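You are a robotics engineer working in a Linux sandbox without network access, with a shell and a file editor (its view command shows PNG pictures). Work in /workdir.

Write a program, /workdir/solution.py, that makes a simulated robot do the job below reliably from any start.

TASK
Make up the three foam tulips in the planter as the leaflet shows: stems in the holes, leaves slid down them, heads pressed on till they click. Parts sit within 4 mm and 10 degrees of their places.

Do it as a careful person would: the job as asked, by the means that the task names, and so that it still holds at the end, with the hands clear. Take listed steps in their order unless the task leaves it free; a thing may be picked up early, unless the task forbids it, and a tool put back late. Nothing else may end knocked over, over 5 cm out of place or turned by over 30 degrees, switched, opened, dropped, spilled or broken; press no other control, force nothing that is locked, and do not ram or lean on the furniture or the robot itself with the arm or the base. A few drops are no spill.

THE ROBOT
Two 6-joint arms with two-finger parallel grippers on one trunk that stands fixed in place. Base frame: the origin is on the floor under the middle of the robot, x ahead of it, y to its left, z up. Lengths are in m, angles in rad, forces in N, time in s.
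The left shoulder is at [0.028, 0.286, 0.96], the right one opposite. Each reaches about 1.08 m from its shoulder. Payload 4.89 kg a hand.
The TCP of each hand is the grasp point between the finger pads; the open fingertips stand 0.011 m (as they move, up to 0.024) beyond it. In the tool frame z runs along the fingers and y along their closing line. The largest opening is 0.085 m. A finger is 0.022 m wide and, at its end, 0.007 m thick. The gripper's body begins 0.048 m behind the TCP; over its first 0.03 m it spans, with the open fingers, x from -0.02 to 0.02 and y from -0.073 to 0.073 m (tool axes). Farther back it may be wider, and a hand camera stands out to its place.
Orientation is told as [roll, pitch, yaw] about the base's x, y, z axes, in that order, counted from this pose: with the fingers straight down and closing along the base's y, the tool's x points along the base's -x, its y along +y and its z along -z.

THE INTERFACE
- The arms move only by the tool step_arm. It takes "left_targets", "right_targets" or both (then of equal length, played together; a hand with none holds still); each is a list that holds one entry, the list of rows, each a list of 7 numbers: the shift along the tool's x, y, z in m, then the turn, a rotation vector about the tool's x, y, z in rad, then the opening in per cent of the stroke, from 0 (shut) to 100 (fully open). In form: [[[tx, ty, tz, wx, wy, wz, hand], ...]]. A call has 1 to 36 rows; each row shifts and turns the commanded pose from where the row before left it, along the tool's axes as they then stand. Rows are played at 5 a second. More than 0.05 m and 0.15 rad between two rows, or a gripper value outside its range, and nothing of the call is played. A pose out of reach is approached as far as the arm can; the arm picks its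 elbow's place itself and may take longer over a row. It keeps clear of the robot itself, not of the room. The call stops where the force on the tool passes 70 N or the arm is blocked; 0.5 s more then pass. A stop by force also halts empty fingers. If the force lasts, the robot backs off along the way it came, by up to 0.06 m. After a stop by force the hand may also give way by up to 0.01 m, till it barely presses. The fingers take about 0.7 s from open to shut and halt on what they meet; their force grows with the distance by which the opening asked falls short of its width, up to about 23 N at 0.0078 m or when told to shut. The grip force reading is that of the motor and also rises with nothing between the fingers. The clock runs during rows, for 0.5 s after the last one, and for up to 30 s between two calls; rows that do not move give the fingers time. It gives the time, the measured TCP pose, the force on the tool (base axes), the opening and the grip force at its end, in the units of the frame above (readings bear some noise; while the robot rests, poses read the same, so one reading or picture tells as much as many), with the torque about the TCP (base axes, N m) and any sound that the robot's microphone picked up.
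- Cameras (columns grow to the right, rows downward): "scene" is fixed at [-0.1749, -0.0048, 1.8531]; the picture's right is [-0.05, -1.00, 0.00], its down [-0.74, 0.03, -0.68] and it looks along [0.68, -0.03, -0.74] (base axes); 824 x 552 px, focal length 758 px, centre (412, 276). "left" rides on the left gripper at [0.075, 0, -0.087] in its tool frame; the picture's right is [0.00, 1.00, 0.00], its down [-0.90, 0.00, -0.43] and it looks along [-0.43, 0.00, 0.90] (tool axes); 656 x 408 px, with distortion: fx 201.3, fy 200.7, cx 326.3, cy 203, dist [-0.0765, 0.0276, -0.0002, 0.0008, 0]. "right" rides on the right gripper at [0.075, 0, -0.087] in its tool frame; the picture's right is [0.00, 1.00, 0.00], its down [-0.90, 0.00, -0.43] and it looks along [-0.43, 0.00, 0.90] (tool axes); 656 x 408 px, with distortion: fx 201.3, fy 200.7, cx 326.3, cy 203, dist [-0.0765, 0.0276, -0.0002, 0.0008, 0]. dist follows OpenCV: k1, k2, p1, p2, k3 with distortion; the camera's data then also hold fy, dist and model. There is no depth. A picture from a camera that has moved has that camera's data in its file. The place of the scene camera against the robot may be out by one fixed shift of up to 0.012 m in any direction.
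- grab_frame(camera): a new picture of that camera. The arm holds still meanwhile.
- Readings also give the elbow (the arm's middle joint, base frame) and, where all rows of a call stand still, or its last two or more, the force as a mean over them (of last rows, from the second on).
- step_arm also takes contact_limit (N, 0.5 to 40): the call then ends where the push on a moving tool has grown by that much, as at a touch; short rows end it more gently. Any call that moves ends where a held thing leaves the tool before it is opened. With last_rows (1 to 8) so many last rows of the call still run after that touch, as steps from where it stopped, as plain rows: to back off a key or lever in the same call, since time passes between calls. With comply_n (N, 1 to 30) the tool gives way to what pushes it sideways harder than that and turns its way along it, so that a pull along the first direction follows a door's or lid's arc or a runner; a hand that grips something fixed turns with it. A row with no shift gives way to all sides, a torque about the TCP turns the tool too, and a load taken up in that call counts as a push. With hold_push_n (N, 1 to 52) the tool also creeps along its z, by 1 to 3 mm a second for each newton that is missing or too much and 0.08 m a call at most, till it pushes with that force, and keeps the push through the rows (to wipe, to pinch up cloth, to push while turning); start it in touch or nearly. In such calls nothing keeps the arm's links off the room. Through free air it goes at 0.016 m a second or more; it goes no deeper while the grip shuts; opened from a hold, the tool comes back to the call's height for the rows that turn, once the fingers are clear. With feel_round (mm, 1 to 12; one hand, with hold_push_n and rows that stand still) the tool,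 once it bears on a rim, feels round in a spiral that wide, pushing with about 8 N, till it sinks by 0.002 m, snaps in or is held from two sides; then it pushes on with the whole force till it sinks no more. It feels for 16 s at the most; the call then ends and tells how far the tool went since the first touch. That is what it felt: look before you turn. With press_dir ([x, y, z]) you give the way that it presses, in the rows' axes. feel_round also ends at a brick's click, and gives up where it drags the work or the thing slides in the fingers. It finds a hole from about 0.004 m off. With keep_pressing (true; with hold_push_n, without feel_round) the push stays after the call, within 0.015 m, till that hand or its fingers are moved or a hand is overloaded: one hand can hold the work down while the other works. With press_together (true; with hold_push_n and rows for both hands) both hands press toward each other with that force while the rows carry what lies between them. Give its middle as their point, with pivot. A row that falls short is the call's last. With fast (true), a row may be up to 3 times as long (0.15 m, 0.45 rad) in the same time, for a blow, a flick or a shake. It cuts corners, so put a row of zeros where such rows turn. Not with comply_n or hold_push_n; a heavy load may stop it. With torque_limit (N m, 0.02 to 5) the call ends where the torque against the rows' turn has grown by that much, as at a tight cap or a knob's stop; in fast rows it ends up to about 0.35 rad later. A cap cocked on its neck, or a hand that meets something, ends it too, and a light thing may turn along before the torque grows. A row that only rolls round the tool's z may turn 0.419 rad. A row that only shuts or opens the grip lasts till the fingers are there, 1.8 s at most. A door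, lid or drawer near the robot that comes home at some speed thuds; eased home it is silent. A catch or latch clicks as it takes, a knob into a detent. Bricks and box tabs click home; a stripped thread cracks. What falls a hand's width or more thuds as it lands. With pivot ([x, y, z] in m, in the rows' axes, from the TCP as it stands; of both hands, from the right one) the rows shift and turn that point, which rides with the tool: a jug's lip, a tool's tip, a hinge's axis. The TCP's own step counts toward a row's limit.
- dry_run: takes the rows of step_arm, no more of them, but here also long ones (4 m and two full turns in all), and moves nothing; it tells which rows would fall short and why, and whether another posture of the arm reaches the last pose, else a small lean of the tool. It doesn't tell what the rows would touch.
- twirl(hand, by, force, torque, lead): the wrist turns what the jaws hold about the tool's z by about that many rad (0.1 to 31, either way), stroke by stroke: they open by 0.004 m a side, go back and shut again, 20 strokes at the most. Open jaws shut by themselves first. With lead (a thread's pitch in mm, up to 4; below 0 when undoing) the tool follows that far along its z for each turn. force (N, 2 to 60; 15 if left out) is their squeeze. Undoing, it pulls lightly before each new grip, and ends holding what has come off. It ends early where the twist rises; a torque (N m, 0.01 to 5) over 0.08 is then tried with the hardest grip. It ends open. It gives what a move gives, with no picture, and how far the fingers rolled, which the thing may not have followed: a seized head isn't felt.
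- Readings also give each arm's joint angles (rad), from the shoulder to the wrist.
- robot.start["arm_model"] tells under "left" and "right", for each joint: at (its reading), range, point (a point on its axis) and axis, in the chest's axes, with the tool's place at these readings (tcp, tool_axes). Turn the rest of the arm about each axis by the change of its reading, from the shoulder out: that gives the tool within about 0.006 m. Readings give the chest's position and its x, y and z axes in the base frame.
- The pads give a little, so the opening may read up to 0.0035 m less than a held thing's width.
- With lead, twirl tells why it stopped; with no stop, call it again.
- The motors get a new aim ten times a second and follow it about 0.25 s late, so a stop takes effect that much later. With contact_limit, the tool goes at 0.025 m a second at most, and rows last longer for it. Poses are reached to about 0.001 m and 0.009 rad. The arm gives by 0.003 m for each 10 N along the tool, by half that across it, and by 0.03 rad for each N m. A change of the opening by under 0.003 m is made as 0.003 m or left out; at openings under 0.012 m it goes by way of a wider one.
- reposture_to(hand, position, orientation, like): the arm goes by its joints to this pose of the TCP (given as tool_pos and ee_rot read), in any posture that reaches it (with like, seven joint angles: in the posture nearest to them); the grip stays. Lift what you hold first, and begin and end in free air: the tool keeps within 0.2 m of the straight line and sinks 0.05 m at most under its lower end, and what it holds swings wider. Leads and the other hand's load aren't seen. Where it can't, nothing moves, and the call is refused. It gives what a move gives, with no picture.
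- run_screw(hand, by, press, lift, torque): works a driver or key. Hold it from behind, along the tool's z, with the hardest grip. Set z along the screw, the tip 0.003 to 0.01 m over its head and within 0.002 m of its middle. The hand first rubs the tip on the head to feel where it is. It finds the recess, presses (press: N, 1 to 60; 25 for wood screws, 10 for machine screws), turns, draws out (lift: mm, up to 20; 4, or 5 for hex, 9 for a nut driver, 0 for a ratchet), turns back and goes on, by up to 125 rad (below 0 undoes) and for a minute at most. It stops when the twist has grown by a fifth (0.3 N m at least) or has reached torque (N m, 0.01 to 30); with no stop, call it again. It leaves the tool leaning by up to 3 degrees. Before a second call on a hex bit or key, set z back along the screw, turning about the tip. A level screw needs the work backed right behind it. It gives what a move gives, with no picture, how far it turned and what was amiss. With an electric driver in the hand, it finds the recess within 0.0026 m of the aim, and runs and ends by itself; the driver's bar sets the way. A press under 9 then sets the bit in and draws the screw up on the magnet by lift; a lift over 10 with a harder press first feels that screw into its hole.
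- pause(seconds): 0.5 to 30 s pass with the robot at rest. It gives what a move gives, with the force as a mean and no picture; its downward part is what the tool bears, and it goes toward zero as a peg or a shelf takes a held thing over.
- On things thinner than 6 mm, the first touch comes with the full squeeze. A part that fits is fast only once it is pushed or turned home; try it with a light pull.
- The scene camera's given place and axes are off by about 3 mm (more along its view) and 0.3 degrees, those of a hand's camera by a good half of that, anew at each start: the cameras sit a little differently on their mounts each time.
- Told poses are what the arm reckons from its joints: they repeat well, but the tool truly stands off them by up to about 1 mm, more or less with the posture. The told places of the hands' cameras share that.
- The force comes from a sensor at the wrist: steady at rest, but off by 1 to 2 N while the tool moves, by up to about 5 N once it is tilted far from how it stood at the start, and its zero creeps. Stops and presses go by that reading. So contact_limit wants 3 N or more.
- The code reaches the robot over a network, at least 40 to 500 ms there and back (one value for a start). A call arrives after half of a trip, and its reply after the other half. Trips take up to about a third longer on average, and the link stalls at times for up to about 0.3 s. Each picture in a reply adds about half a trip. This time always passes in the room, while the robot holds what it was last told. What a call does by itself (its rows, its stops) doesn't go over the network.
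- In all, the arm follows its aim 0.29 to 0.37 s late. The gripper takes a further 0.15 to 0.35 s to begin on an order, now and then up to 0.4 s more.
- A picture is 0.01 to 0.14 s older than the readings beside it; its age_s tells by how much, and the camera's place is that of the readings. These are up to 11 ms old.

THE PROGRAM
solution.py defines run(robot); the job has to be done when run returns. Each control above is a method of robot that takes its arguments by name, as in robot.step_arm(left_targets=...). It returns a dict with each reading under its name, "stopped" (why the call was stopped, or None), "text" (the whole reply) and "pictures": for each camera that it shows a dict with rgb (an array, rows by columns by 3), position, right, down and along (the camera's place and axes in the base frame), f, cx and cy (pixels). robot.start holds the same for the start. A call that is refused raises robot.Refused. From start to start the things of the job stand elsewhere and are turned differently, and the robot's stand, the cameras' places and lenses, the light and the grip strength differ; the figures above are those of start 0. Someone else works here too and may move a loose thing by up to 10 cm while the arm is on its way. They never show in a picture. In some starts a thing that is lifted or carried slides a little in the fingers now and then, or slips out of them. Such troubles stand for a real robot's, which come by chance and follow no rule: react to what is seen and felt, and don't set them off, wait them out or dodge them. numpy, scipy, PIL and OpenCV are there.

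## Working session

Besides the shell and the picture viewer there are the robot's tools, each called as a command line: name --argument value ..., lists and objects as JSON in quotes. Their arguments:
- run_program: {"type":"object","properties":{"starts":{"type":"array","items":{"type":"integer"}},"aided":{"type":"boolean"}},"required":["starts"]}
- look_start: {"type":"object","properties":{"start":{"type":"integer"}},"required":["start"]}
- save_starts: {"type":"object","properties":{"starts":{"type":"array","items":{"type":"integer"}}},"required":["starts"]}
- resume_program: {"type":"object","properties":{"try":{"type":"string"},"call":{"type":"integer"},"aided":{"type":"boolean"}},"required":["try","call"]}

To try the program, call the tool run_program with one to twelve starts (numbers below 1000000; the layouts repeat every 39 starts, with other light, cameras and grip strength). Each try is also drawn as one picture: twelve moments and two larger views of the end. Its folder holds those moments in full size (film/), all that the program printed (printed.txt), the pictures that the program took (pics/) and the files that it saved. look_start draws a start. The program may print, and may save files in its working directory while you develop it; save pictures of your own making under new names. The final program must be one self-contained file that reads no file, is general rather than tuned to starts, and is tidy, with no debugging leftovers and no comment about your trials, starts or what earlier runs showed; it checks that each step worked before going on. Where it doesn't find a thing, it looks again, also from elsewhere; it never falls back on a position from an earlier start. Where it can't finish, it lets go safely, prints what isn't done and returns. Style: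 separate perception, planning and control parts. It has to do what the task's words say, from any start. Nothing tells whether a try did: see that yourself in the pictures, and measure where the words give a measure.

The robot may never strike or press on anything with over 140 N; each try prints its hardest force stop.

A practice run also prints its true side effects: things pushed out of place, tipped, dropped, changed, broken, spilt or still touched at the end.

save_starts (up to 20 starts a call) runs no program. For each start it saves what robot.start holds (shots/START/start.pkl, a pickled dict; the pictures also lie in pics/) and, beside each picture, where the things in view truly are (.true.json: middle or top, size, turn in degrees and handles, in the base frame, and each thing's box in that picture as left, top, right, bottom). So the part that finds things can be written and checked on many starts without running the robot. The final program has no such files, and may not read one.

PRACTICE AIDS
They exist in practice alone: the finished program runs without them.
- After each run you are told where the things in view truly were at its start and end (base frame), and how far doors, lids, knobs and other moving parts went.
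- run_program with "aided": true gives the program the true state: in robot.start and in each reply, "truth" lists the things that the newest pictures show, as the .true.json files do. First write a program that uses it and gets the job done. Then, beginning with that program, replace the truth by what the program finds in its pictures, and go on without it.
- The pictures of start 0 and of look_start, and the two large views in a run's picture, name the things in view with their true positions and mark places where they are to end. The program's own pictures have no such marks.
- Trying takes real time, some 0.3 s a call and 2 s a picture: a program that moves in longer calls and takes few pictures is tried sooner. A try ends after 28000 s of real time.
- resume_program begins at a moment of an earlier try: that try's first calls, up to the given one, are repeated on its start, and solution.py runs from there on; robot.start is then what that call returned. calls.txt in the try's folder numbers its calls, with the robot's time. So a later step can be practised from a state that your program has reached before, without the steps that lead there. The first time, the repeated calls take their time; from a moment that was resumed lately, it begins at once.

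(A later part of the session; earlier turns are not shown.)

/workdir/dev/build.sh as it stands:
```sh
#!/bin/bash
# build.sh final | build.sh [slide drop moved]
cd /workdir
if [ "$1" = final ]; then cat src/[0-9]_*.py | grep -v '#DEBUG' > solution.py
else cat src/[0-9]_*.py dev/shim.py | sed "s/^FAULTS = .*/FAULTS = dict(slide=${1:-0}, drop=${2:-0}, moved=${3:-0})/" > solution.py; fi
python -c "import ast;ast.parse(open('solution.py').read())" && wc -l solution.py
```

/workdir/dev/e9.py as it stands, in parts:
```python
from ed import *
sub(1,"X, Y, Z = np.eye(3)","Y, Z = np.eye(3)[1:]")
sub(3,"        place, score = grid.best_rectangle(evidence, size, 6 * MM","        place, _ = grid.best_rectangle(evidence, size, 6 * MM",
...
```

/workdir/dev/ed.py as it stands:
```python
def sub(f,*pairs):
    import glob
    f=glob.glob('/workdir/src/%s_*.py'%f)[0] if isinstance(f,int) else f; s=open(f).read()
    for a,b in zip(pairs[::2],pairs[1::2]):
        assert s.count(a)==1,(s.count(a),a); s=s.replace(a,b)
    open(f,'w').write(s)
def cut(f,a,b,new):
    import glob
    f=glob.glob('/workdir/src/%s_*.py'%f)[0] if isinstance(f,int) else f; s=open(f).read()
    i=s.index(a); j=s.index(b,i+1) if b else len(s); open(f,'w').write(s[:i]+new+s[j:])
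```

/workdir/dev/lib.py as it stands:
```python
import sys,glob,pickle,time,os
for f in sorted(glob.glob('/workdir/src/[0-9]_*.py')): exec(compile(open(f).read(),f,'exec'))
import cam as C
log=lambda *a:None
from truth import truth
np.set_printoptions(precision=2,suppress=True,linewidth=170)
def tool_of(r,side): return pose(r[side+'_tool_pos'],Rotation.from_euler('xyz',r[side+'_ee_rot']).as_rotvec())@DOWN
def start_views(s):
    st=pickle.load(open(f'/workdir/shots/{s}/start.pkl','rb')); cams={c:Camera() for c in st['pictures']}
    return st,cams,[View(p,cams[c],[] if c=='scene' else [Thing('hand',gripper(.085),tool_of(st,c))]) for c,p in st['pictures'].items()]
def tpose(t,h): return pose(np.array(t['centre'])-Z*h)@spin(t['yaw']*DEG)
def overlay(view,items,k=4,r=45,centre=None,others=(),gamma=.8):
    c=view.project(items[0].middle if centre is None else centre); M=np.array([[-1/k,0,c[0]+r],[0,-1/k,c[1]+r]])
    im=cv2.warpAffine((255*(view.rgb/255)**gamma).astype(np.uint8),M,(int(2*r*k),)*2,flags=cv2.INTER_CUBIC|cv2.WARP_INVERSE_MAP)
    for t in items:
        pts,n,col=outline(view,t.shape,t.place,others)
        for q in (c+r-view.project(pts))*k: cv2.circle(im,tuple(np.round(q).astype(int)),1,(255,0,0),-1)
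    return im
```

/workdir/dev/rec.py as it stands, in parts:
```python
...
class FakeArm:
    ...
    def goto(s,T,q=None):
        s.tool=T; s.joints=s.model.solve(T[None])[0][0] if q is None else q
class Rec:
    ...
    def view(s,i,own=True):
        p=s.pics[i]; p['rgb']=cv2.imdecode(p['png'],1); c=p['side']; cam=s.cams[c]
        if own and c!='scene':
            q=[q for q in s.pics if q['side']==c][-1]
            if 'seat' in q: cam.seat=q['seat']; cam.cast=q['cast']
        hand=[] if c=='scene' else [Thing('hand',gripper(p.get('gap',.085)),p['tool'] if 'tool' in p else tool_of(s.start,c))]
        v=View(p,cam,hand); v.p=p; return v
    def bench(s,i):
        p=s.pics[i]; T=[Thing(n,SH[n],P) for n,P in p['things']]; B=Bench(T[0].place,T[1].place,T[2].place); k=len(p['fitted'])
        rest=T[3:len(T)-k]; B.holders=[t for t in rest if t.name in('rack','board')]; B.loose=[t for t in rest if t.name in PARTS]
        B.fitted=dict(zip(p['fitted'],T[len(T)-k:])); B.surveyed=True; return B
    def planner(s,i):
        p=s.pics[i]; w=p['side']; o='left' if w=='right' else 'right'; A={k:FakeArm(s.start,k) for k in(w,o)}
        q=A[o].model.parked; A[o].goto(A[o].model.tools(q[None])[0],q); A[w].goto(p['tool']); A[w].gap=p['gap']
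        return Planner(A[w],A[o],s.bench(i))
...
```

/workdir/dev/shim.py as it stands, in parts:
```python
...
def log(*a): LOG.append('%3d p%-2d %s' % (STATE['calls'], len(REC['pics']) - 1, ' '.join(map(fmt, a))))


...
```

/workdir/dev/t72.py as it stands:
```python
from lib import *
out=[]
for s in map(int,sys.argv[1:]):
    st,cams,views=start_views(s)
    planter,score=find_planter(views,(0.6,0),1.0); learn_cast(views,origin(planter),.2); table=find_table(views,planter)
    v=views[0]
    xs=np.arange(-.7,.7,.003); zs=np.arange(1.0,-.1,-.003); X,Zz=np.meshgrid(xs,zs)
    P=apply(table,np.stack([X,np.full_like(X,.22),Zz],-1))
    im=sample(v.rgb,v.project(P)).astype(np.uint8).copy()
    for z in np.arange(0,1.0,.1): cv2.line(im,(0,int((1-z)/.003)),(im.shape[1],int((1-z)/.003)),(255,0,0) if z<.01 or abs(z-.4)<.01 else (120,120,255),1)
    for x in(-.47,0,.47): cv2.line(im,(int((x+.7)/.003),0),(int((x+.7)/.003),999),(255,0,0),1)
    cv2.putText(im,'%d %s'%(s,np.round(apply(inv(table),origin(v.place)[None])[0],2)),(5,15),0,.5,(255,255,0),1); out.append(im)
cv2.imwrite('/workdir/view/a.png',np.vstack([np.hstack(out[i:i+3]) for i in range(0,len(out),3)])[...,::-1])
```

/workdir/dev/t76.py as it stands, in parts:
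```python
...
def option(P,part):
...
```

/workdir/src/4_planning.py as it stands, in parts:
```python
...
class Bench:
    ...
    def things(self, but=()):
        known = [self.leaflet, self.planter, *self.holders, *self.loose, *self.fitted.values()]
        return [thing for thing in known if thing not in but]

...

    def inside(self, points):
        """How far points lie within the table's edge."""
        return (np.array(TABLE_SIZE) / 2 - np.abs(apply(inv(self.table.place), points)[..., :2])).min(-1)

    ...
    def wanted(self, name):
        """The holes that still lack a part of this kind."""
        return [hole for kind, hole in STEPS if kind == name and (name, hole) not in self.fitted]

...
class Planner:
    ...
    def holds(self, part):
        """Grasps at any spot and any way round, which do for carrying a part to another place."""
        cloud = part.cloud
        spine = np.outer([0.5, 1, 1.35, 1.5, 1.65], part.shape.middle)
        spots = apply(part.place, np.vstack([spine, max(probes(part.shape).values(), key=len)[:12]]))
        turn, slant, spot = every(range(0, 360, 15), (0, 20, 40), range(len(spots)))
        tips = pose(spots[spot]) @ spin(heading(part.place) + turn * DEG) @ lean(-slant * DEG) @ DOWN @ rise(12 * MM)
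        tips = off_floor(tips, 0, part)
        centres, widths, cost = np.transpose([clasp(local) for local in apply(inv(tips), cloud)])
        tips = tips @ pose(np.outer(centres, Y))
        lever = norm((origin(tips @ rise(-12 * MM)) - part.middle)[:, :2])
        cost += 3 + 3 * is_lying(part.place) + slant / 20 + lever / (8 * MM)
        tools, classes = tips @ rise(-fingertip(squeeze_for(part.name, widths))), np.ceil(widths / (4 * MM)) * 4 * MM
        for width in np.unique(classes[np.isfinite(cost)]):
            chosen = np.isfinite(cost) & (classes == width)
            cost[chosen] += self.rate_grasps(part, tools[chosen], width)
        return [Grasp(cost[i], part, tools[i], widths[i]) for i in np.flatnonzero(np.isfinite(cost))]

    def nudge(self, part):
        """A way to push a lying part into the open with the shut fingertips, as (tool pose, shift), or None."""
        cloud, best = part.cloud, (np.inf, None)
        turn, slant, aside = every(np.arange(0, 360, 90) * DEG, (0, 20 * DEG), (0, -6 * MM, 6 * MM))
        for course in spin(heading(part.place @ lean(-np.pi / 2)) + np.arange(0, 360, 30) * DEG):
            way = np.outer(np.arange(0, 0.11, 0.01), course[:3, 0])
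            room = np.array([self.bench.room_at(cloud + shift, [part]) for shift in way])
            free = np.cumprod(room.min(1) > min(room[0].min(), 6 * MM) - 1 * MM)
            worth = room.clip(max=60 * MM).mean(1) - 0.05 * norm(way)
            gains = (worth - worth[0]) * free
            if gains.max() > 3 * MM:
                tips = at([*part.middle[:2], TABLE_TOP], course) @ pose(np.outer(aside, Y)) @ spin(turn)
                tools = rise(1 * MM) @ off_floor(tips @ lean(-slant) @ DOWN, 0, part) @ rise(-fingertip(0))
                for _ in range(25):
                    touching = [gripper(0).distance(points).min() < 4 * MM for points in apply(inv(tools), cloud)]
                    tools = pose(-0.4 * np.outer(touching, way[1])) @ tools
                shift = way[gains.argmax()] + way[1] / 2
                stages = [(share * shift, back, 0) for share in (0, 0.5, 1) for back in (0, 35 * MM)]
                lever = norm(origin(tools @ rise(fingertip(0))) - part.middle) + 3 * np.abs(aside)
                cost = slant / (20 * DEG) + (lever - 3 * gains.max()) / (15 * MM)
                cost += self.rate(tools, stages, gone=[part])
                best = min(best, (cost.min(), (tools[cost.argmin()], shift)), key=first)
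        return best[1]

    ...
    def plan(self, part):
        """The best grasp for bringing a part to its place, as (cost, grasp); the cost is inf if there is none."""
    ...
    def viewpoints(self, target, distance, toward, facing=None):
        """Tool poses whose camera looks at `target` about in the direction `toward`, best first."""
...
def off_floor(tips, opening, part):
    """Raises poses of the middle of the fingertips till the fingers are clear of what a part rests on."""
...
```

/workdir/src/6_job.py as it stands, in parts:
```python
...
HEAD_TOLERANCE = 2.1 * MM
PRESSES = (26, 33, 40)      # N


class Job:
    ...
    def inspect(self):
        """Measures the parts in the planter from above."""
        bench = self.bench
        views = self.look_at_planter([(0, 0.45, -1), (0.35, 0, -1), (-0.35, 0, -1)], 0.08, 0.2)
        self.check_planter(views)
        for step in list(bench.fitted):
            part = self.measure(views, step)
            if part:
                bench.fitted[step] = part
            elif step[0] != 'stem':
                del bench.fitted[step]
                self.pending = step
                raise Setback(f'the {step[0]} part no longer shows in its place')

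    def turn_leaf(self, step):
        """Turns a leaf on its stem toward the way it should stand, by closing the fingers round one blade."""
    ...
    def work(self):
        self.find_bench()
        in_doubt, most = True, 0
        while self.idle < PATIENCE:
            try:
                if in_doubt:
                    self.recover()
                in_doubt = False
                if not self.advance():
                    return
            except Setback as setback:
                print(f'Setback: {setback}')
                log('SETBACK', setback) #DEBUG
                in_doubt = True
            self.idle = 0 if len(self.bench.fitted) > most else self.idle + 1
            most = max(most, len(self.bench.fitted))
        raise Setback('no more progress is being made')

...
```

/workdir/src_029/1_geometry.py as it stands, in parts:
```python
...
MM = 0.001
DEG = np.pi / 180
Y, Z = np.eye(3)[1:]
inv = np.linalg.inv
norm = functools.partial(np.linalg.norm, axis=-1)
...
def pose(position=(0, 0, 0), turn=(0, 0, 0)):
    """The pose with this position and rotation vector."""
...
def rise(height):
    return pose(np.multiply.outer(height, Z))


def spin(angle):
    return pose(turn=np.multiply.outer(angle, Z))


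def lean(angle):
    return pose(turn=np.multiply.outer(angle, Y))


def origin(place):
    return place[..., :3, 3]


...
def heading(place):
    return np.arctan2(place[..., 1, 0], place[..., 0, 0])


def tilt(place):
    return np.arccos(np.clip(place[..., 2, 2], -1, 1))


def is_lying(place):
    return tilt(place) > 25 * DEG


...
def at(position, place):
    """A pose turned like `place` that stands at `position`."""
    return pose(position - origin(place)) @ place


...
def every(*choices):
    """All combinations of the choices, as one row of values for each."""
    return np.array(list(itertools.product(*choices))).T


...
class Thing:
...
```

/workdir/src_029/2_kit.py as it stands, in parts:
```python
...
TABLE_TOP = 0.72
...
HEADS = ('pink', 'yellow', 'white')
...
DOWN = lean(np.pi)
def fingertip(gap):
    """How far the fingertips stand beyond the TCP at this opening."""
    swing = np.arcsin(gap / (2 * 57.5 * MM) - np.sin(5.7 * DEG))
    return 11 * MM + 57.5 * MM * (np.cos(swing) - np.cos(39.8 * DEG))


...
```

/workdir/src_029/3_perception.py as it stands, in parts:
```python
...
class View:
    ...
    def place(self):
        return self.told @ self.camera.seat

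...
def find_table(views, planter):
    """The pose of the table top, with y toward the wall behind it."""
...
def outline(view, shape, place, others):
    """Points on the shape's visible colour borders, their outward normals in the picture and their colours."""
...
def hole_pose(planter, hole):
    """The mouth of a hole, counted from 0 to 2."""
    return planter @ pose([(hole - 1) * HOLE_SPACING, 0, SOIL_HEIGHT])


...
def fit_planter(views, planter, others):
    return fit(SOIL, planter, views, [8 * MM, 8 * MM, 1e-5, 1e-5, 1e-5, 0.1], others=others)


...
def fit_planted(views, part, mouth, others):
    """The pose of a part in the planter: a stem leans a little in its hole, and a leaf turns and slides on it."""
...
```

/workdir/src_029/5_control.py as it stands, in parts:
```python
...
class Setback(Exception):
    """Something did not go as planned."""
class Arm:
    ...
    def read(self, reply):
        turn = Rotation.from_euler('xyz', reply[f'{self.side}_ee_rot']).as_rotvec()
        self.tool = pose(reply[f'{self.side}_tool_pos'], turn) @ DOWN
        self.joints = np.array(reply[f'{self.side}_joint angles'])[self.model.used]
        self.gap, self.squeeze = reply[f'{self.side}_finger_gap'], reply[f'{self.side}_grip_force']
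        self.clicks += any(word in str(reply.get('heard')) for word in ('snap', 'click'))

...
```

```bash
cd /workdir/dev; cat > t79.py <<'E'
from rec import *
import copy
E={}
def note(k,step,mine,true,Rt): E.setdefault((k,step[0]=='yellow'),[]).append((true-mine)@Rt)
for d in sorted(glob.glob('/workdir/runs/02[0-6]_*/rec.pkl')):
    n=d.split('/')[-2]; R=Rec(n); p=R.pics[-1]; N=len(R.pics)
    if len(p.get('fitted',()))<9: continue
    B=R.bench(N-1); tr=p['truth'] or []
    pl=[t for q in R.pics[-3:] for t in q['truth'] or [] if 'planter' in t['name']]
    if not pl: continue
    pl=np.array(pl[-1]['centre']); views=[R.view(k) for k in range(N-3,N)]; Rt=B.table.place[:2,:2]
    P0=B.planter.place; P1,q=fit_planter(views,P0,B.fitted.values()); Ps=[fit_planter([v],P0,B.fitted.values()) for v in views]; line=''
    for step in [s for s in B.fitted if s[0] in HEADS]:
        h=B.fitted[step]; oth=B.things([h])
        t=min((t for t in tr if 'head' in t['name']),key=lambda t:norm(np.array(t['centre'])-h.middle)); true=(np.array(t['centre'])-pl)[:2]*1e3
        def meas(vs,P,start):
            T,q=fit_planted(vs,Thing(h.name,h.shape,start),hole_pose(P,step[1]),oth); return T,(Thing('',h.shape,T).middle-origin(P))[:2]*1e3,q
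        T,a,_=meas(views,P0,h.place); note('a',step,a,true,Rt)
        T2,b,_=meas(views,P0,T); note('a twice',step,b,true,Rt)
        b=(Thing('',h.shape,T2).middle-origin(P1))[:2]*1e3; note('b',step,b,true,Rt)
        cs=[meas([v],P,T2)[1] for v,(P,q) in zip(views,Ps)]; note('c',step,np.mean(cs,0),true,Rt)
        for k in range(3): note('c%d'%k,step,cs[k],true,Rt)
        if step[0]=='yellow': line='a %s b %s c %s'%((true-a)@Rt,(true-b)@Rt,[((true-c)@Rt).round(1).tolist() for c in cs])
    print(n[4:],'dP',((origin(P1)-origin(P0))[:2]@Rt*1e3).round(1),'q%.2f'%q,line)
for k,v in sorted(E.items()): v=np.array(v); print(k,len(v),'mean',v.mean(0),'rms',np.sqrt((v**2).mean(0)),'max',norm(v).max().round(1))
E
python t79.py | cut -c1-150
```

```text
start101 dP [-0.3 -0.2] q0.86 a [-0.8  -0.67] b [-1.16 -0.84] c [[-1.4, -1.5], [-1.0, -0.4], [-0.8, -1.1]]
start25 dP [-0.5 -0.1] q0.85 a [-0.95  0.39] b [-1.41  0.15] c [[-1.1, -0.3], [-1.8, 0.0], [-1.0, 1.3]]
start26 dP [-0.1  0.2] q0.93 a [-0.92  0.01] b [-0.99  0.21] c [[-1.3, 0.4], [-1.5, 1.1], [-0.6, -0.5]]
start30 dP [-0.4 -0.4] q0.83 a [ 0.29 -0.06] b [-0.3  -0.56] c [[0.2, -0.3], [-0.9, -0.8], [0.6, -0.3]]
start33 dP [-0.  -0.2] q0.83 a [-0.88  0.52] b [-0.87  0.4 ] c [[-0.7, 0.4], [-0.4, -0.2], [-1.4, 0.8]]
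start37 dP [0.  0.7] q0.88 a [-0.9  -0.71] b [-0.97 -0.05] c [[-1.0, -0.3], [-1.5, -0.2], [-0.5, 0.1]]
start38 dP [0.7 0.2] q0.84 a [-1.19  0.38] b [-0.49  0.58] c [[-0.8, 0.8], [-0.1, 0.9], [-0.3, -0.4]]
start40 dP [-0.6 -0.2] q0.85 a [0.07 0.29] b [-0.53  0.1 ] c [[-0.6, -0.5], [-1.7, 0.3], [0.0, 0.6]]
start42 dP [-0.5  0.1] q0.77 a [ 0.25 -0.66] b [ 0.11 -0.65] c [[0.1, -0.2], [0.6, -0.8], [-1.2, -0.7]]
start46 dP [-0.3 -0.3] q0.89 a [ 0.47 -0.28] b [ 0.16 -0.56] c [[0.0, -0.5], [0.5, -0.9], [-0.5, -0.3]]
start53 dP [-0.4  0.2] q0.81 a [-0.81 -0.93] b [-1.22 -0.64] c [[-1.8, -0.5], [-0.6, -1.3], [-1.7, -0.3]]
start102 dP [0.2 0.4] q0.85 a [-0.15 -0.31] b [-0.02  0.07] c [[-0.3, -0.6], [-0.1, -0.6], [-0.1, 0.6]]
start107 dP [ 1.3 -0.5] q0.82 a [-2.45  1.01] b [-1.03  0.41] c [[-0.7, 0.5], [-1.0, 0.6], [-1.3, 0.4]]
start60 dP [-0.  -0.1] q0.85 a [ 0.4  -0.68] b [ 0.31 -0.84] c [[0.1, -0.4], [0.5, -0.9], [-0.2, -1.5]]
start80 dP [-0.5  0. ] q0.83 a [-1.6  -0.33] b [-2.13 -0.34] c [[-2.3, -1.1], [-4.8, -4.1], [-1.5, 0.3]]
start82 dP [ 0.1 -0.3] q0.87 a [-1.14  0.37] b [-0.97  0.06] c [[-0.8, 0.1], [-1.0, -0.3], [-1.3, 0.3]]
start83 dP [ 0.1 -0.1] q0.85 a [-0.85 -0.82] b [-0.77 -0.9 ] c [[-0.9, -1.1], [-0.4, -1.2], [-1.4, -0.4]]
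start84 dP [-0.   0.3] q0.86 a [-1.33 -0.59] b [-1.36 -0.26] c [[-1.8, -0.3], [-1.5, -0.1], [-0.8, 0.2]]
start86 dP [-0.1 -0. ] q0.87 a [-0.76 -0.4 ] b [-1.   -0.62] c [[-1.1, -0.4], [-1.1, -0.9], [-1.4, -0.5]]
start87 dP [-0.   0.3] q0.83 a [ 0.23 -0.79] b [ 0.21 -0.5 ] c [[0.9, -0.5], [-0.1, -0.7], [-0.7, -0.2]]
start98 dP [-0.4 -0.2] q0.85 a [-0.25 -0.1 ] b [-0.75 -0.47] c [[-0.7, -0.6], [0.1, 1.6], [-0.2, -0.6]]
start99 dP [ 1.1 -0.5] q0.85 a [-1.05 -0.3 ] b [-0.01 -0.95] c [[-0.1, -0.5], [0.2, -0.7], [0.3, -1.6]]
start117 dP [-0.3 -0. ] q0.86 a [-0.58  0.04] b [-0.97  0.  ] c [[-1.2, 0.1], [-0.9, -0.0], [-1.3, 0.2]]
start118 dP [-0.4  0.5] q0.81 a [ 1.53 -0.58] b [ 1.05 -0.13] c [[1.0, -0.4], [0.5, -0.5], [1.7, 0.1]]
start124 dP [-0.4 -0.2] q0.89 a [-0.64 -0.24] b [-1.03 -0.47] c [[-1.6, -0.3], [0.3, -0.7], [-1.3, -0.4]]
start127 dP [ 0.5 -0.3] q0.85 a [-1.15 -0.46] b [-0.67 -0.79] c [[-1.4, -2.0], [-0.2, 0.1], [-0.0, -0.5]]
start129 dP [-0.  0.] q0.88 a [-0.43 -0.29] b [-0.46 -0.28] c [[0.4, -0.8], [-0.7, -0.4], [-0.0, -0.1]]
start131 dP [-0.2  0.3] q0.85 a [-0.94 -0.64] b [-1.1  -0.37] c [[-1.6, -0.6], [-1.4, -0.5], [-0.6, 0.2]]
start129 dP [0.5 0.2] q0.84 a [ 0.13 -0.2 ] b [0.55 0.03] c [[-0.3, -0.4], [-0.2, 0.8], [0.8, -0.0]]
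start132 dP [-0.3 -0.3] q0.83 a [-0.41  0.72] b [-0.74  0.33] c [[-0.9, 0.5], [0.4, 0.0], [-1.0, 0.5]]
start133 dP [-0.  -0.6] q0.90 a [-1.69  1.43] b [-1.75  0.81] c [[-2.0, 1.9], [-1.8, 1.0], [-1.0, 0.0]]
start135 dP [0.3 0.1] q0.83 a [-0.9  -0.04] b [-0.6   0.04] c [[-0.7, 0.6], [-1.1, -0.2], [-0.4, 0.3]]
start139 dP [0.  0.3] q0.85 a [-0.7   0.68] b [-0.5   0.94] c [[-0.4, 1.4], [0.3, 0.6], [-0.9, 1.0]]
start140 dP [-0.  -0.1] q0.84 a [-1.57  0.2 ] b [-1.72  0.14] c [[-2.0, -0.4], [-1.6, 0.6], [-2.1, -0.0]]
start150 dP [-0.3  0. ] q0.87 a [-1.55 -0.33] b [-1.83 -0.34] c [[-1.4, 0.0], [-1.7, -0.8], [-1.9, -0.2]]
start151 dP [-0.1 -0. ] q0.84 a [-0.4  -0.75] b [-0.59 -0.73] c [[-0.5, -0.9], [-1.2, -0.5], [0.0, -0.9]]
start152 dP [0.  0.1] q0.90 a [-0.07  0.03] b [0.14 0.04] c [[-0.0, -0.1], [0.5, -0.1], [-0.3, 0.5]]
start154 dP [-0.6 -0.2] q0.82 a [-0.97 -0.67] b [-1.56 -0.84] c [[-1.4, -1.3], [-2.1, -0.7], [-0.6, -0.1]]
start155 dP [ 0.2 -0.1] q0.83 a [-0.49  0.02] b [-0.23 -0.06] c [[-0.4, 0.1], [-0.2, 0.2], [0.1, -0.7]]
start157 dP [0.  0.3] q0.88 a [ 0.38 -0.76] b [ 0.4  -0.48] c [[0.2, -0.5], [-0.7, 0.3], [1.0, -0.3]]
start160 dP [-0.3 -0.2] q0.81 a [-1.25 -0.16] b [-1.53 -0.37] c [[-1.3, 0.9], [-1.2, -0.9], [-2.7, -0.4]]
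('a', False) 82 mean [-0.57 -0.35] rms [0.87 0.68] max 2.3
('a', True) 41 mean [-0.64 -0.16] rms [0.97 0.56] max 2.7
('a twice', False) 82 mean [-0.56 -0.35] rms [0.86 0.68] max 2.3
('a twice', True) 41 mean [-0.64 -0.19] rms [0.97 0.56] max 2.5
('b', False) 82 mean [-0.61 -0.38] rms [0.87 0.64] max 2.3
('b', True) 41 mean [-0.69 -0.21] rms [0.99 0.52] max 2.2
('c', False) 82 mean [-0.6  -0.49] rms [0.95 0.81] max 3.2
('c', True) 41 mean [-0.72 -0.21] rms [1.03 0.58] max 3.3
('c0', False) 82 mean [-0.67 -0.45] rms [0.99 0.88] max 2.8
('c0', True) 41 mean [-0.77 -0.23] rms [1.1  0.76] max 2.8
('c1', False) 82 mean [-0.52 -0.61] rms [1.27 1.38] max 8.0
('c1', True) 41 mean [-0.74 -0.28] rms [1.25 0.95] max 6.3
('c2', False) 82 mean [-0.6  -0.42] rms [1.15 0.83] max 3.1
('c2', True) 41 mean [-0.65 -0.12] rms [1.08 0.6 ] max 2.7
```

```bash
cd /workdir/dev; cat > t80.py <<'E'
from rec import *
rows=[]
for d in sorted(glob.glob('/workdir/runs/02[0-6]_*/rec.pkl')):
    n=d.split('/')[-2]; R=Rec(n); p=R.pics[-1]; N=len(R.pics)
    if len(p.get('fitted',()))<9: continue
    B=R.bench(N-1); tr=p['truth'] or []
    pl=[t for q in R.pics[-3:] for t in q['truth'] or [] if 'planter' in t['name']]
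    if not pl: continue
    pl=np.array(pl[-1]['centre']); views=[R.view(k) for k in range(N-3,N)]
    P1,q=fit_planter(views,B.planter.place,B.fitted.values()); ty=round(heading(B.table.place)/DEG/45)*45
    rows.append(('planter',ty,p['side'],0,*(origin(P1)-pl)[:2]*1e3))
    for step,h in B.fitted.items():
        if step[0]=='stem': continue
        t=min((t for t in tr if ('head' if step[0] in HEADS else 'leaf') in t['name']),key=lambda t:norm(np.array(t['centre'])-h.middle))
        T,q=fit_planted(views,h,hole_pose(P1,step[1]),B.things([h]))
        rows.append((step[0],ty,p['side'],t['yaw'],*(Thing('',h.shape,T).middle-t['centre'])[:2]*1e3))
    i=[k for k,p in enumerate(R.pics) if 'things' in p and len(p['things'])>8][0]; T=[t for q in R.pics[:i] for t in q['truth'] or []]
    for h in R.bench(i).loose:
        if not is_lying(h.place):
            t=min(T,key=lambda t:norm(np.array(t['centre'])-h.middle)); e=(h.middle-t['centre'])[:2]*1e3
            if norm(e)<5: rows.append(('loose '+('head' if h.name in HEADS else h.name),ty,R.pics[i]['side'],t['yaw'],*e))
pickle.dump(rows,open('/tmp/rows.pkl','wb'))
G={}
for r in rows: G.setdefault((r[1],r[2],r[0]),[]).append(r[4:])
for k,v in sorted(G.items()): v=np.array(v); print(k,len(v),v.mean(0),v.std(0))
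h=np.array([r[3:] for r in rows if r[0] in HEADS and r[1]==-45 and r[2]=='right']); e=h[:,1:]-h[:,1:].mean(0); a=h[:,0]*DEG
print('in head frame',np.mean(e[:,0]*np.cos(a)+e[:,1]*np.sin(a)),np.mean(-e[:,0]*np.sin(a)+e[:,1]*np.cos(a)))
E
python t80.py
```

```text
(-90, 'right', 'leaf') 6 [ 0.59 -0.24] [0.31 1.41]
(-90, 'right', 'loose head') 6 [-0.21 -0.18] [1.02 1.35]
(-90, 'right', 'loose leaf') 5 [-0.03 -0.54] [0.17 1.35]
(-90, 'right', 'loose stem') 6 [ 0.46 -0.42] [0.23 1.27]
(-90, 'right', 'pink') 2 [ 1.2  -0.17] [0.51 1.03]
(-90, 'right', 'planter') 2 [-0.17  1.12] [0.75 1.69]
(-90, 'right', 'white') 2 [ 0.23 -0.28] [0.54 1.35]
(-90, 'right', 'yellow') 2 [ 0.21 -0.23] [0.25 1.42]
(-45, 'right', 'leaf') 111 [-0.13  0.08] [0.94 1.08]
(-45, 'right', 'loose head') 109 [0.01 0.12] [1.03 1.08]
(-45, 'right', 'loose leaf') 105 [-0.01  0.07] [0.99 0.96]
(-45, 'right', 'loose stem') 111 [0.01 0.07] [1.   1.09]
(-45, 'right', 'pink') 37 [-0.32  0.12] [0.94 0.91]
(-45, 'right', 'planter') 37 [-0.83  0.34] [1.   1.17]
(-45, 'right', 'white') 37 [-0.06  0.16] [1.02 1.06]
(-45, 'right', 'yellow') 37 [-0.24 -0.05] [0.93 0.98]
(0, 'left', 'leaf') 6 [ 0.55 -1.55] [0.86 0.35]
(0, 'left', 'loose head') 6 [ 1.34 -1.35] [1.14 0.79]
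(0, 'left', 'loose leaf') 6 [ 1.31 -0.84] [0.94 0.24]
(0, 'left', 'loose stem') 6 [ 0.86 -1.64] [1.12 0.93]
(0, 'left', 'pink') 2 [ 1.03 -0.74] [1.25 0.24]
(0, 'left', 'planter') 2 [ 0.39 -1.99] [1.09 0.42]
(0, 'left', 'white') 2 [ 0.4  -1.15] [0.43 0.61]
(0, 'left', 'yellow') 2 [ 0.17 -1.19] [1.25 0.39]
in head frame -0.07581494878134921 0.1068598307230872
```

```bash
cd /workdir/dev; cat > t81.py <<'E'
from rec import *
rows=[]
for d in sorted(glob.glob('/workdir/runs/02[0-6]_*/rec.pkl')):
    n=d.split('/')[-2]; R=Rec(n); p=R.pics[-1]; N=len(R.pics)
    if len(p.get('fitted',()))<9: continue
    B=R.bench(N-1); tr=p['truth'] or []
    pl=[t for q in R.pics[-3:] for t in q['truth'] or [] if 'planter' in t['name']]
    if not pl or abs(heading(B.table.place)/DEG+45)>5: continue
    c=np.array(pl[-1]['centre']); Rt=B.table.place[:2,:2]; Rp=B.planter.place[:2,:2]
    i=[k for k,p in enumerate(R.pics) if 'things' in p and len(p['things'])>8][0]; T=[t for q in R.pics[:i] for t in q['truth'] or []]; B0=R.bench(i)
    es=[(h.middle-min(T,key=lambda t:norm(np.array(t['centre'])-h.middle))['centre'])[:2]*1e3 for h in B0.loose if not is_lying(h.place)]
    base=np.median(es,0); c0=np.array([t for t in T if 'planter' in t['name']][0]['centre'])
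    e0=(origin(B0.planter.place)-c0)[:2]*1e3-base
    soil=[(origin(fit_planter([R.view(k)],B0.planter.place,[])[0])-c0)[:2]*1e3-base for k in range(8,12)]
    lv=np.mean([t['centre'] for t in tr if 'leaf' in t['name']],0)-c; sv=np.mean([t['centre'] for t in tr if 'stem' in t['name']],0)-c
    rows.append([*(e0@Rt),*(e0@Rp),*(np.mean(soil,0)@Rt),*(np.mean(soil,0)@Rp),*(lv[:2]@Rt*1e3),*(lv[:2]@Rp*1e3),*(sv[:2]@Rt*1e3),*(sv[:2]@Rp*1e3),*(((c-c0)[:2])@Rt*1e3)])
rows=np.array(rows); rows=rows[norm(rows[:,8:10])<5]
for k,nm in enumerate(['holes/table','holes/planter','soil/table','soil/planter','trueleaf/table','trueleaf/planter','truestem/table','truestem/planter','moved']): print(nm,np.median(rows[:,2*k:2*k+2],0),rows[:,2*k:2*k+2].mean(0),rows[:,2*k:2*k+2].std(0))
print(pl[-1])
E
python t81.py
```

```text
holes/table [nan nan] [nan nan] [nan nan]
holes/planter [nan nan] [nan nan] [nan nan]
soil/table [nan nan] [nan nan] [nan nan]
soil/planter [nan nan] [nan nan] [nan nan]
trueleaf/table [nan nan] [nan nan] [nan nan]
trueleaf/planter [nan nan] [nan nan] [nan nan]
truestem/table [nan nan] [nan nan] [nan nan]
truestem/planter [nan nan] [nan nan] [nan nan]
moved [nan nan] [nan nan] [nan nan]
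{'name': 'tulip planter', 'centre': [0.817, -0.151, 0.749], 'size': [0.164, 0.074, 0.058], 'yaw': -47.0, 'tilt': 0, 'foot_top_z': [0.72, 0.778]}
numpy/_core/fromnumeric.py:3860: RuntimeWarning: Mean of empty slice.
  return _methods._mean(a, axis=axis, dtype=dtype,
numpy/_core/_methods.py:136: RuntimeWarning: invalid value encountered in divide
  ret = um.true_divide(
/workdir/dev/t81.py:18: RuntimeWarning: Mean of empty slice.
  for k,nm in enumerate(['holes/table','holes/planter','soil/table','soil/planter','trueleaf/table','trueleaf/planter','truestem/table','truestem/planter','moved']): print(nm,np.median(rows[:,2*k:2*k+2],0),rows[:,2*k:2*k+2].mean(0),rows[:,2*k:2*k+2].std(0))
numpy/_core/_methods.py:222: RuntimeWarning: Degrees of freedom <= 0 for slice
  ret = _var(a, axis=axis, dtype=dtype, out=out, ddof=ddof,
numpy/_core/_methods.py:180: RuntimeWarning: invalid value encountered in divide
  arrmean = um.true_divide(arrmean, div, out=arrmean,
numpy/_core/_methods.py:211: RuntimeWarning: invalid value encountered in divide
  ret = um.true_divide(
```

```bash
cd /workdir/dev; sed -i "s/if 'leaf' in t/if 'sleeve' in t/; s/if 'stem' in t/if 'tulip stem' in t/; s/rows=rows\[norm(rows\[:,8:10\])<5\]/rows=rows[(norm(rows[:,8:10])<5)\&(norm(rows[:,12:14])<5)]; print(len(rows))/" t81.py; python t81.py 2>&1 | head -12
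```

```text
37
holes/table [-0.59 -0.24] [-0.58 -0.28] [0.42 0.34]
holes/planter [-0.06 -0.35] [-0.11 -0.23] [0.57 0.57]
soil/table [-0.74 -0.42] [-0.77 -0.41] [0.46 0.35]
soil/planter [-0.04 -0.45] [-0.11 -0.26] [0.73 0.7 ]
trueleaf/table [-0.  0.] [-0.15  0.06] [0.4  0.33]
trueleaf/planter [-0.02  0.  ] [-0.1  -0.05] [0.35 0.4 ]
truestem/table [-0.47 -0.24] [-0.28 -0.24] [0.54 0.44]
truestem/planter [ 0.16 -0.04] [ 0.05 -0.04] [0.57 0.54]
moved [0. 0.] [0. 0.] [0. 0.]
{'name': 'tulip planter', 'centre': [0.817, -0.151, 0.749], 'size': [0.164, 0.074, 0.058], 'yaw': -47.0, 'tilt': 0, 'foot_top_z': [0.72, 0.778]}
```

```bash
cd /workdir/dev; cat > t82.py <<'E'
from rec import *
E={}
def note(k,step,mine,true,Rt): E.setdefault((k,step[0]=='yellow'),[]).append((true-mine)@Rt)
for d in sorted(glob.glob('/workdir/runs/02[0-6]_*/rec.pkl')):
    n=d.split('/')[-2]; R=Rec(n); p=R.pics[-1]; N=len(R.pics)
    if len(p.get('fitted',()))<9: continue
    B=R.bench(N-1); tr=p['truth'] or []
    pl=[t for q in R.pics[-3:] for t in q['truth'] or [] if 'planter' in t['name']]
    if not pl: continue
    pl=np.array(pl[-1]['centre']); views=[R.view(k) for k in range(N-3,N)]; Rt=B.table.place[:2,:2]
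    P0=B.planter.place; P1,q=fit_planter(views,P0,B.fitted.values())
    for step,h in B.fitted.items(): h.place=fit_planted(views,h,hole_pose(P0,step[1]),B.things([h]))[0]
    Lm=np.mean([B.fitted['leaf',k].middle for k in range(3)],0); Lf=np.mean([origin(B.fitted['leaf',k].place) for k in range(3)],0)
    for step in [s for s in B.fitted if s[0] in HEADS]:
        h=B.fitted[step]
        t=min((t for t in tr if 'head' in t['name']),key=lambda t:norm(np.array(t['centre'])-h.middle)); true=(np.array(t['centre'])-pl)[:2]*1e3
        for k,ref in (('old',origin(P0)),('soil',origin(P1)),('leafmid',Lm),('leaffoot',Lf),('soil+leaf',(origin(P1)+Lm)/2),('soil+bias',origin(P1)+B.table.place[:3,:3]@(.65e-3,.3e-3,0))):
            note(k,step,(h.middle-ref)[:2]*1e3,true,Rt)
for k,v in sorted(E.items()): v=np.array(v); print(k,len(v),'mean',v.mean(0),'rms',np.sqrt((v**2).mean(0)),'max',np.sort(norm(v))[-3:].round(1))
E
python t82.py | cut -c1-150
```

```text
('leaffoot', False) 82 mean [-0.28 -0.14] rms [0.63 0.67] max [1.5 1.8 2. ]
('leaffoot', True) 41 mean [-0.34  0.05] rms [0.74 0.61] max [1.5 1.6 1.8]
('leafmid', False) 82 mean [-0.07 -0.03] rms [0.55 0.6 ] max [1.4 1.5 1.5]
('leafmid', True) 41 mean [-0.14  0.16] rms [0.64 0.57] max [1.3 1.5 1.7]
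('old', False) 82 mean [-0.57 -0.35] rms [0.87 0.68] max [2.1 2.2 2.3]
('old', True) 41 mean [-0.64 -0.16] rms [0.97 0.56] max [1.6 2.2 2.7]
('soil', False) 82 mean [-0.62 -0.38] rms [0.87 0.64] max [1.9 2.  2.3]
('soil', True) 41 mean [-0.68 -0.19] rms [0.98 0.5 ] max [1.9 1.9 2.1]
('soil+bias', False) 82 mean [ 0.03 -0.08] rms [0.62 0.52] max [1.3 1.3 1.5]
('soil+bias', True) 41 mean [-0.03  0.11] rms [0.71 0.48] max [1.4 1.6 1.8]
('soil+leaf', False) 82 mean [-0.35 -0.2 ] rms [0.66 0.58] max [1.5 1.7 1.8]
('soil+leaf', True) 41 mean [-0.41 -0.01] rms [0.76 0.49] max [1.5 1.5 1.5]
```

```bash
cd /workdir; python - <<'E'
import sys; sys.path.insert(0,'dev')
from ed import *
sub(6,"""                raise Setback(f'the {step[0]} part no longer shows in its place')
""","""                raise Setback(f'the {step[0]} part no longer shows in its place')
        bench.centre_on_leaves()
""",
"""            except Setback as setback:
                print(f'Setback: {setback}')
                log('SETBACK', setback) #DEBUG
""","""            except TROUBLES as trouble:
                print(f'Setback: {trouble}')
                log('SETBACK', trouble, '' if isinstance(trouble, Setback) else 'EXC ' + traceback.format_exc()) #DEBUG
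""",
"""            except Setback as setback:
                print(f'Stopping: {setback}')
                log('STOP', setback) #DEBUG
""","""            except TROUBLES as trouble:
                print(f'Stopping: {trouble}')
                log('STOP', trouble, '' if isinstance(trouble, Setback) else 'EXC ' + traceback.format_exc()) #DEBUG
""",
"""PRESSES = (26, 33, 40)      # N
""","""PRESSES = (26, 33, 40)      # N
TROUBLES = (Setback, ValueError, cv2.error)     # the last two come of pictures that show too little to work with
""")
sub(4,"""    def inside(self, points):
""","""    def centre_on_leaves(self):
        \"\"\"Trims the planter's position by its leaves, which mark the holes more exactly than the soil's outline.\"\"\"
        if not self.wanted('leaf'):
            middle = np.mean([self.fitted['leaf', hole].middle for hole in range(3)], axis=0)
            shift = (middle - origin(self.planter.place)).clip(-1.5 * MM, 1.5 * MM)
            self.planter.place = pose([*shift[:2], 0]) @ self.planter.place

    def inside(self, points):
""",
"""        cost += 3 + 3 * is_lying(part.place) + slant / 20 + lever / (8 * MM)
""","""        cost += 3 + 3 * is_lying(part.place) + slant / 20 + lever / (8 * MM)
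        if part.name == 'leaf' and not is_lying(part.place):
            # Gripped across its blades short of their tips, a leaf is squeezed out downward.
            cost += 15 * ((widths > 25 * MM) & (widths < 61 * MM))
""",
"""        turn, slant, aside = every(np.arange(0, 360, 90) * DEG, (0, 20 * DEG), (0, -6 * MM, 6 * MM))
""","""        turn, slant, bank, aside = every(range(0, 360, 90), (0, 20), (0, -20, 20), (0, -6, 6))
        attitudes = pose(np.outer(aside * MM, Y)) @ spin(turn * DEG) @ lean(-slant * DEG) @ pose(turn=np.outer(bank * DEG, X))
""",
"""                tips = at([*part.middle[:2], TABLE_TOP], course) @ pose(np.outer(aside, Y)) @ spin(turn)
                tools = rise(1 * MM) @ off_floor(tips @ lean(-slant) @ DOWN, 0, part) @ rise(-fingertip(0))
""","""                tips = at([*part.middle[:2], TABLE_TOP], course) @ attitudes @ DOWN
                tools = rise(1 * MM) @ off_floor(tips, 0, part) @ rise(-fingertip(0))
""",
"""part.middle) + 3 * np.abs(aside)
                cost = slant / (20 * DEG) + (lever""","""part.middle) + 3 * MM * np.abs(aside)
                cost = (slant + np.abs(bank)) / 20 + (lever""")
sub(4,"""        attitudes = pose(np.outer(aside * MM, Y)) @ spin(turn * DEG) @ lean(-slant * DEG) @ pose(turn=np.outer(bank * DEG, X))
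""","""        attitudes = (pose(np.outer(aside * MM, Y)) @ spin(turn * DEG) @ lean(-slant * DEG)
                     @ pose(turn=np.outer(bank * DEG, X)))
""")
sub(1,"Y, Z = np.eye(3)[1:]","X, Y, Z = np.eye(3)")
E
sed -i 's/X,Zz=np.meshgrid/X_,Zz=np.meshgrid/' dev/t72.py
cd dev; cat > t83.py <<'E'
exec(open('t76.py').read().split('for n in sys.argv')[0])
R=Rec('030_start175'); i0=[k for k,p in enumerate(R.pics) if 'things' in p and len(p['things'])>8][0]
T=find_table([R.view(k) for k in range(3,i0)],R.bench(i0).planter.place)
for i in (36,49,60):
    P=R.planner(i); B=P.bench; B.table.place=T; part=[p for p in B.loose if p.name=='leaf'][0]
    if i==60: part.place=pose((.76,-.268,.729))@spin(0)@lean(87*DEG)@spin(90*DEG)@pose(-part.shape.middle)
    P.arm.goto(P.viewpoints(origin(B.planter.place),.35,np.array([0,0,-1.]))[0])
    t0=time.time(); print(i,part.middle,tilt(part.place)/DEG,option(P,part),P.plan(part)[0],is_lying(part.place) and P.nudge(part)[1],time.time()-t0)
E
python t83.py 1
```

```text
36 [ 0.71 -0.29  0.76] 0.36481993516716404 ('hold62', np.float64(4.157737154379892)) 9.78243043463439 False 4.422473669052124
49 [ 0.76 -0.31  0.73] 80.1471236279596 ('hold17', np.float64(13.114914792176888)) inf [-0.01 -0.03  0.  ] 1.874969482421875
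60 [ 0.76 -0.27  0.73] 87.0 ('hold13', np.float64(13.849472291196465)) inf [-0.05  0.09  0.  ] 1.477414608001709
```

```bash
cd /workdir; dev/build.sh; awk 'length>120' src/*.py | grep -v DEBUG; cat dev/summ.sh
```

```text
2325 solution.py
#!/bin/bash
# summ.sh RUN : short summary of each try's log
for d in /workdir/runs/$1_start*; do
  echo "== $(basename $d): calls $(tail -1 $d/log.txt | awk '{print $1, "real", $4, "cpu", $6}') picks $(grep -c PICK $d/log.txt) setdown $(grep -c 'SET DOWN' $d/log.txt) pinch $(grep -c PINCH $d/log.txt) touch $(grep -c TOUCH $d/log.txt) enter $(grep -c ENTER $d/log.txt) thud $(grep -c thud $d/log.txt) | $(tail -1 $d/printed.txt | cut -c1-100)"
  grep -E 'SETBACK|STOP|EXC|FAULT' $d/log.txt | cut -c1-130 | head -${2:-12}
done
```

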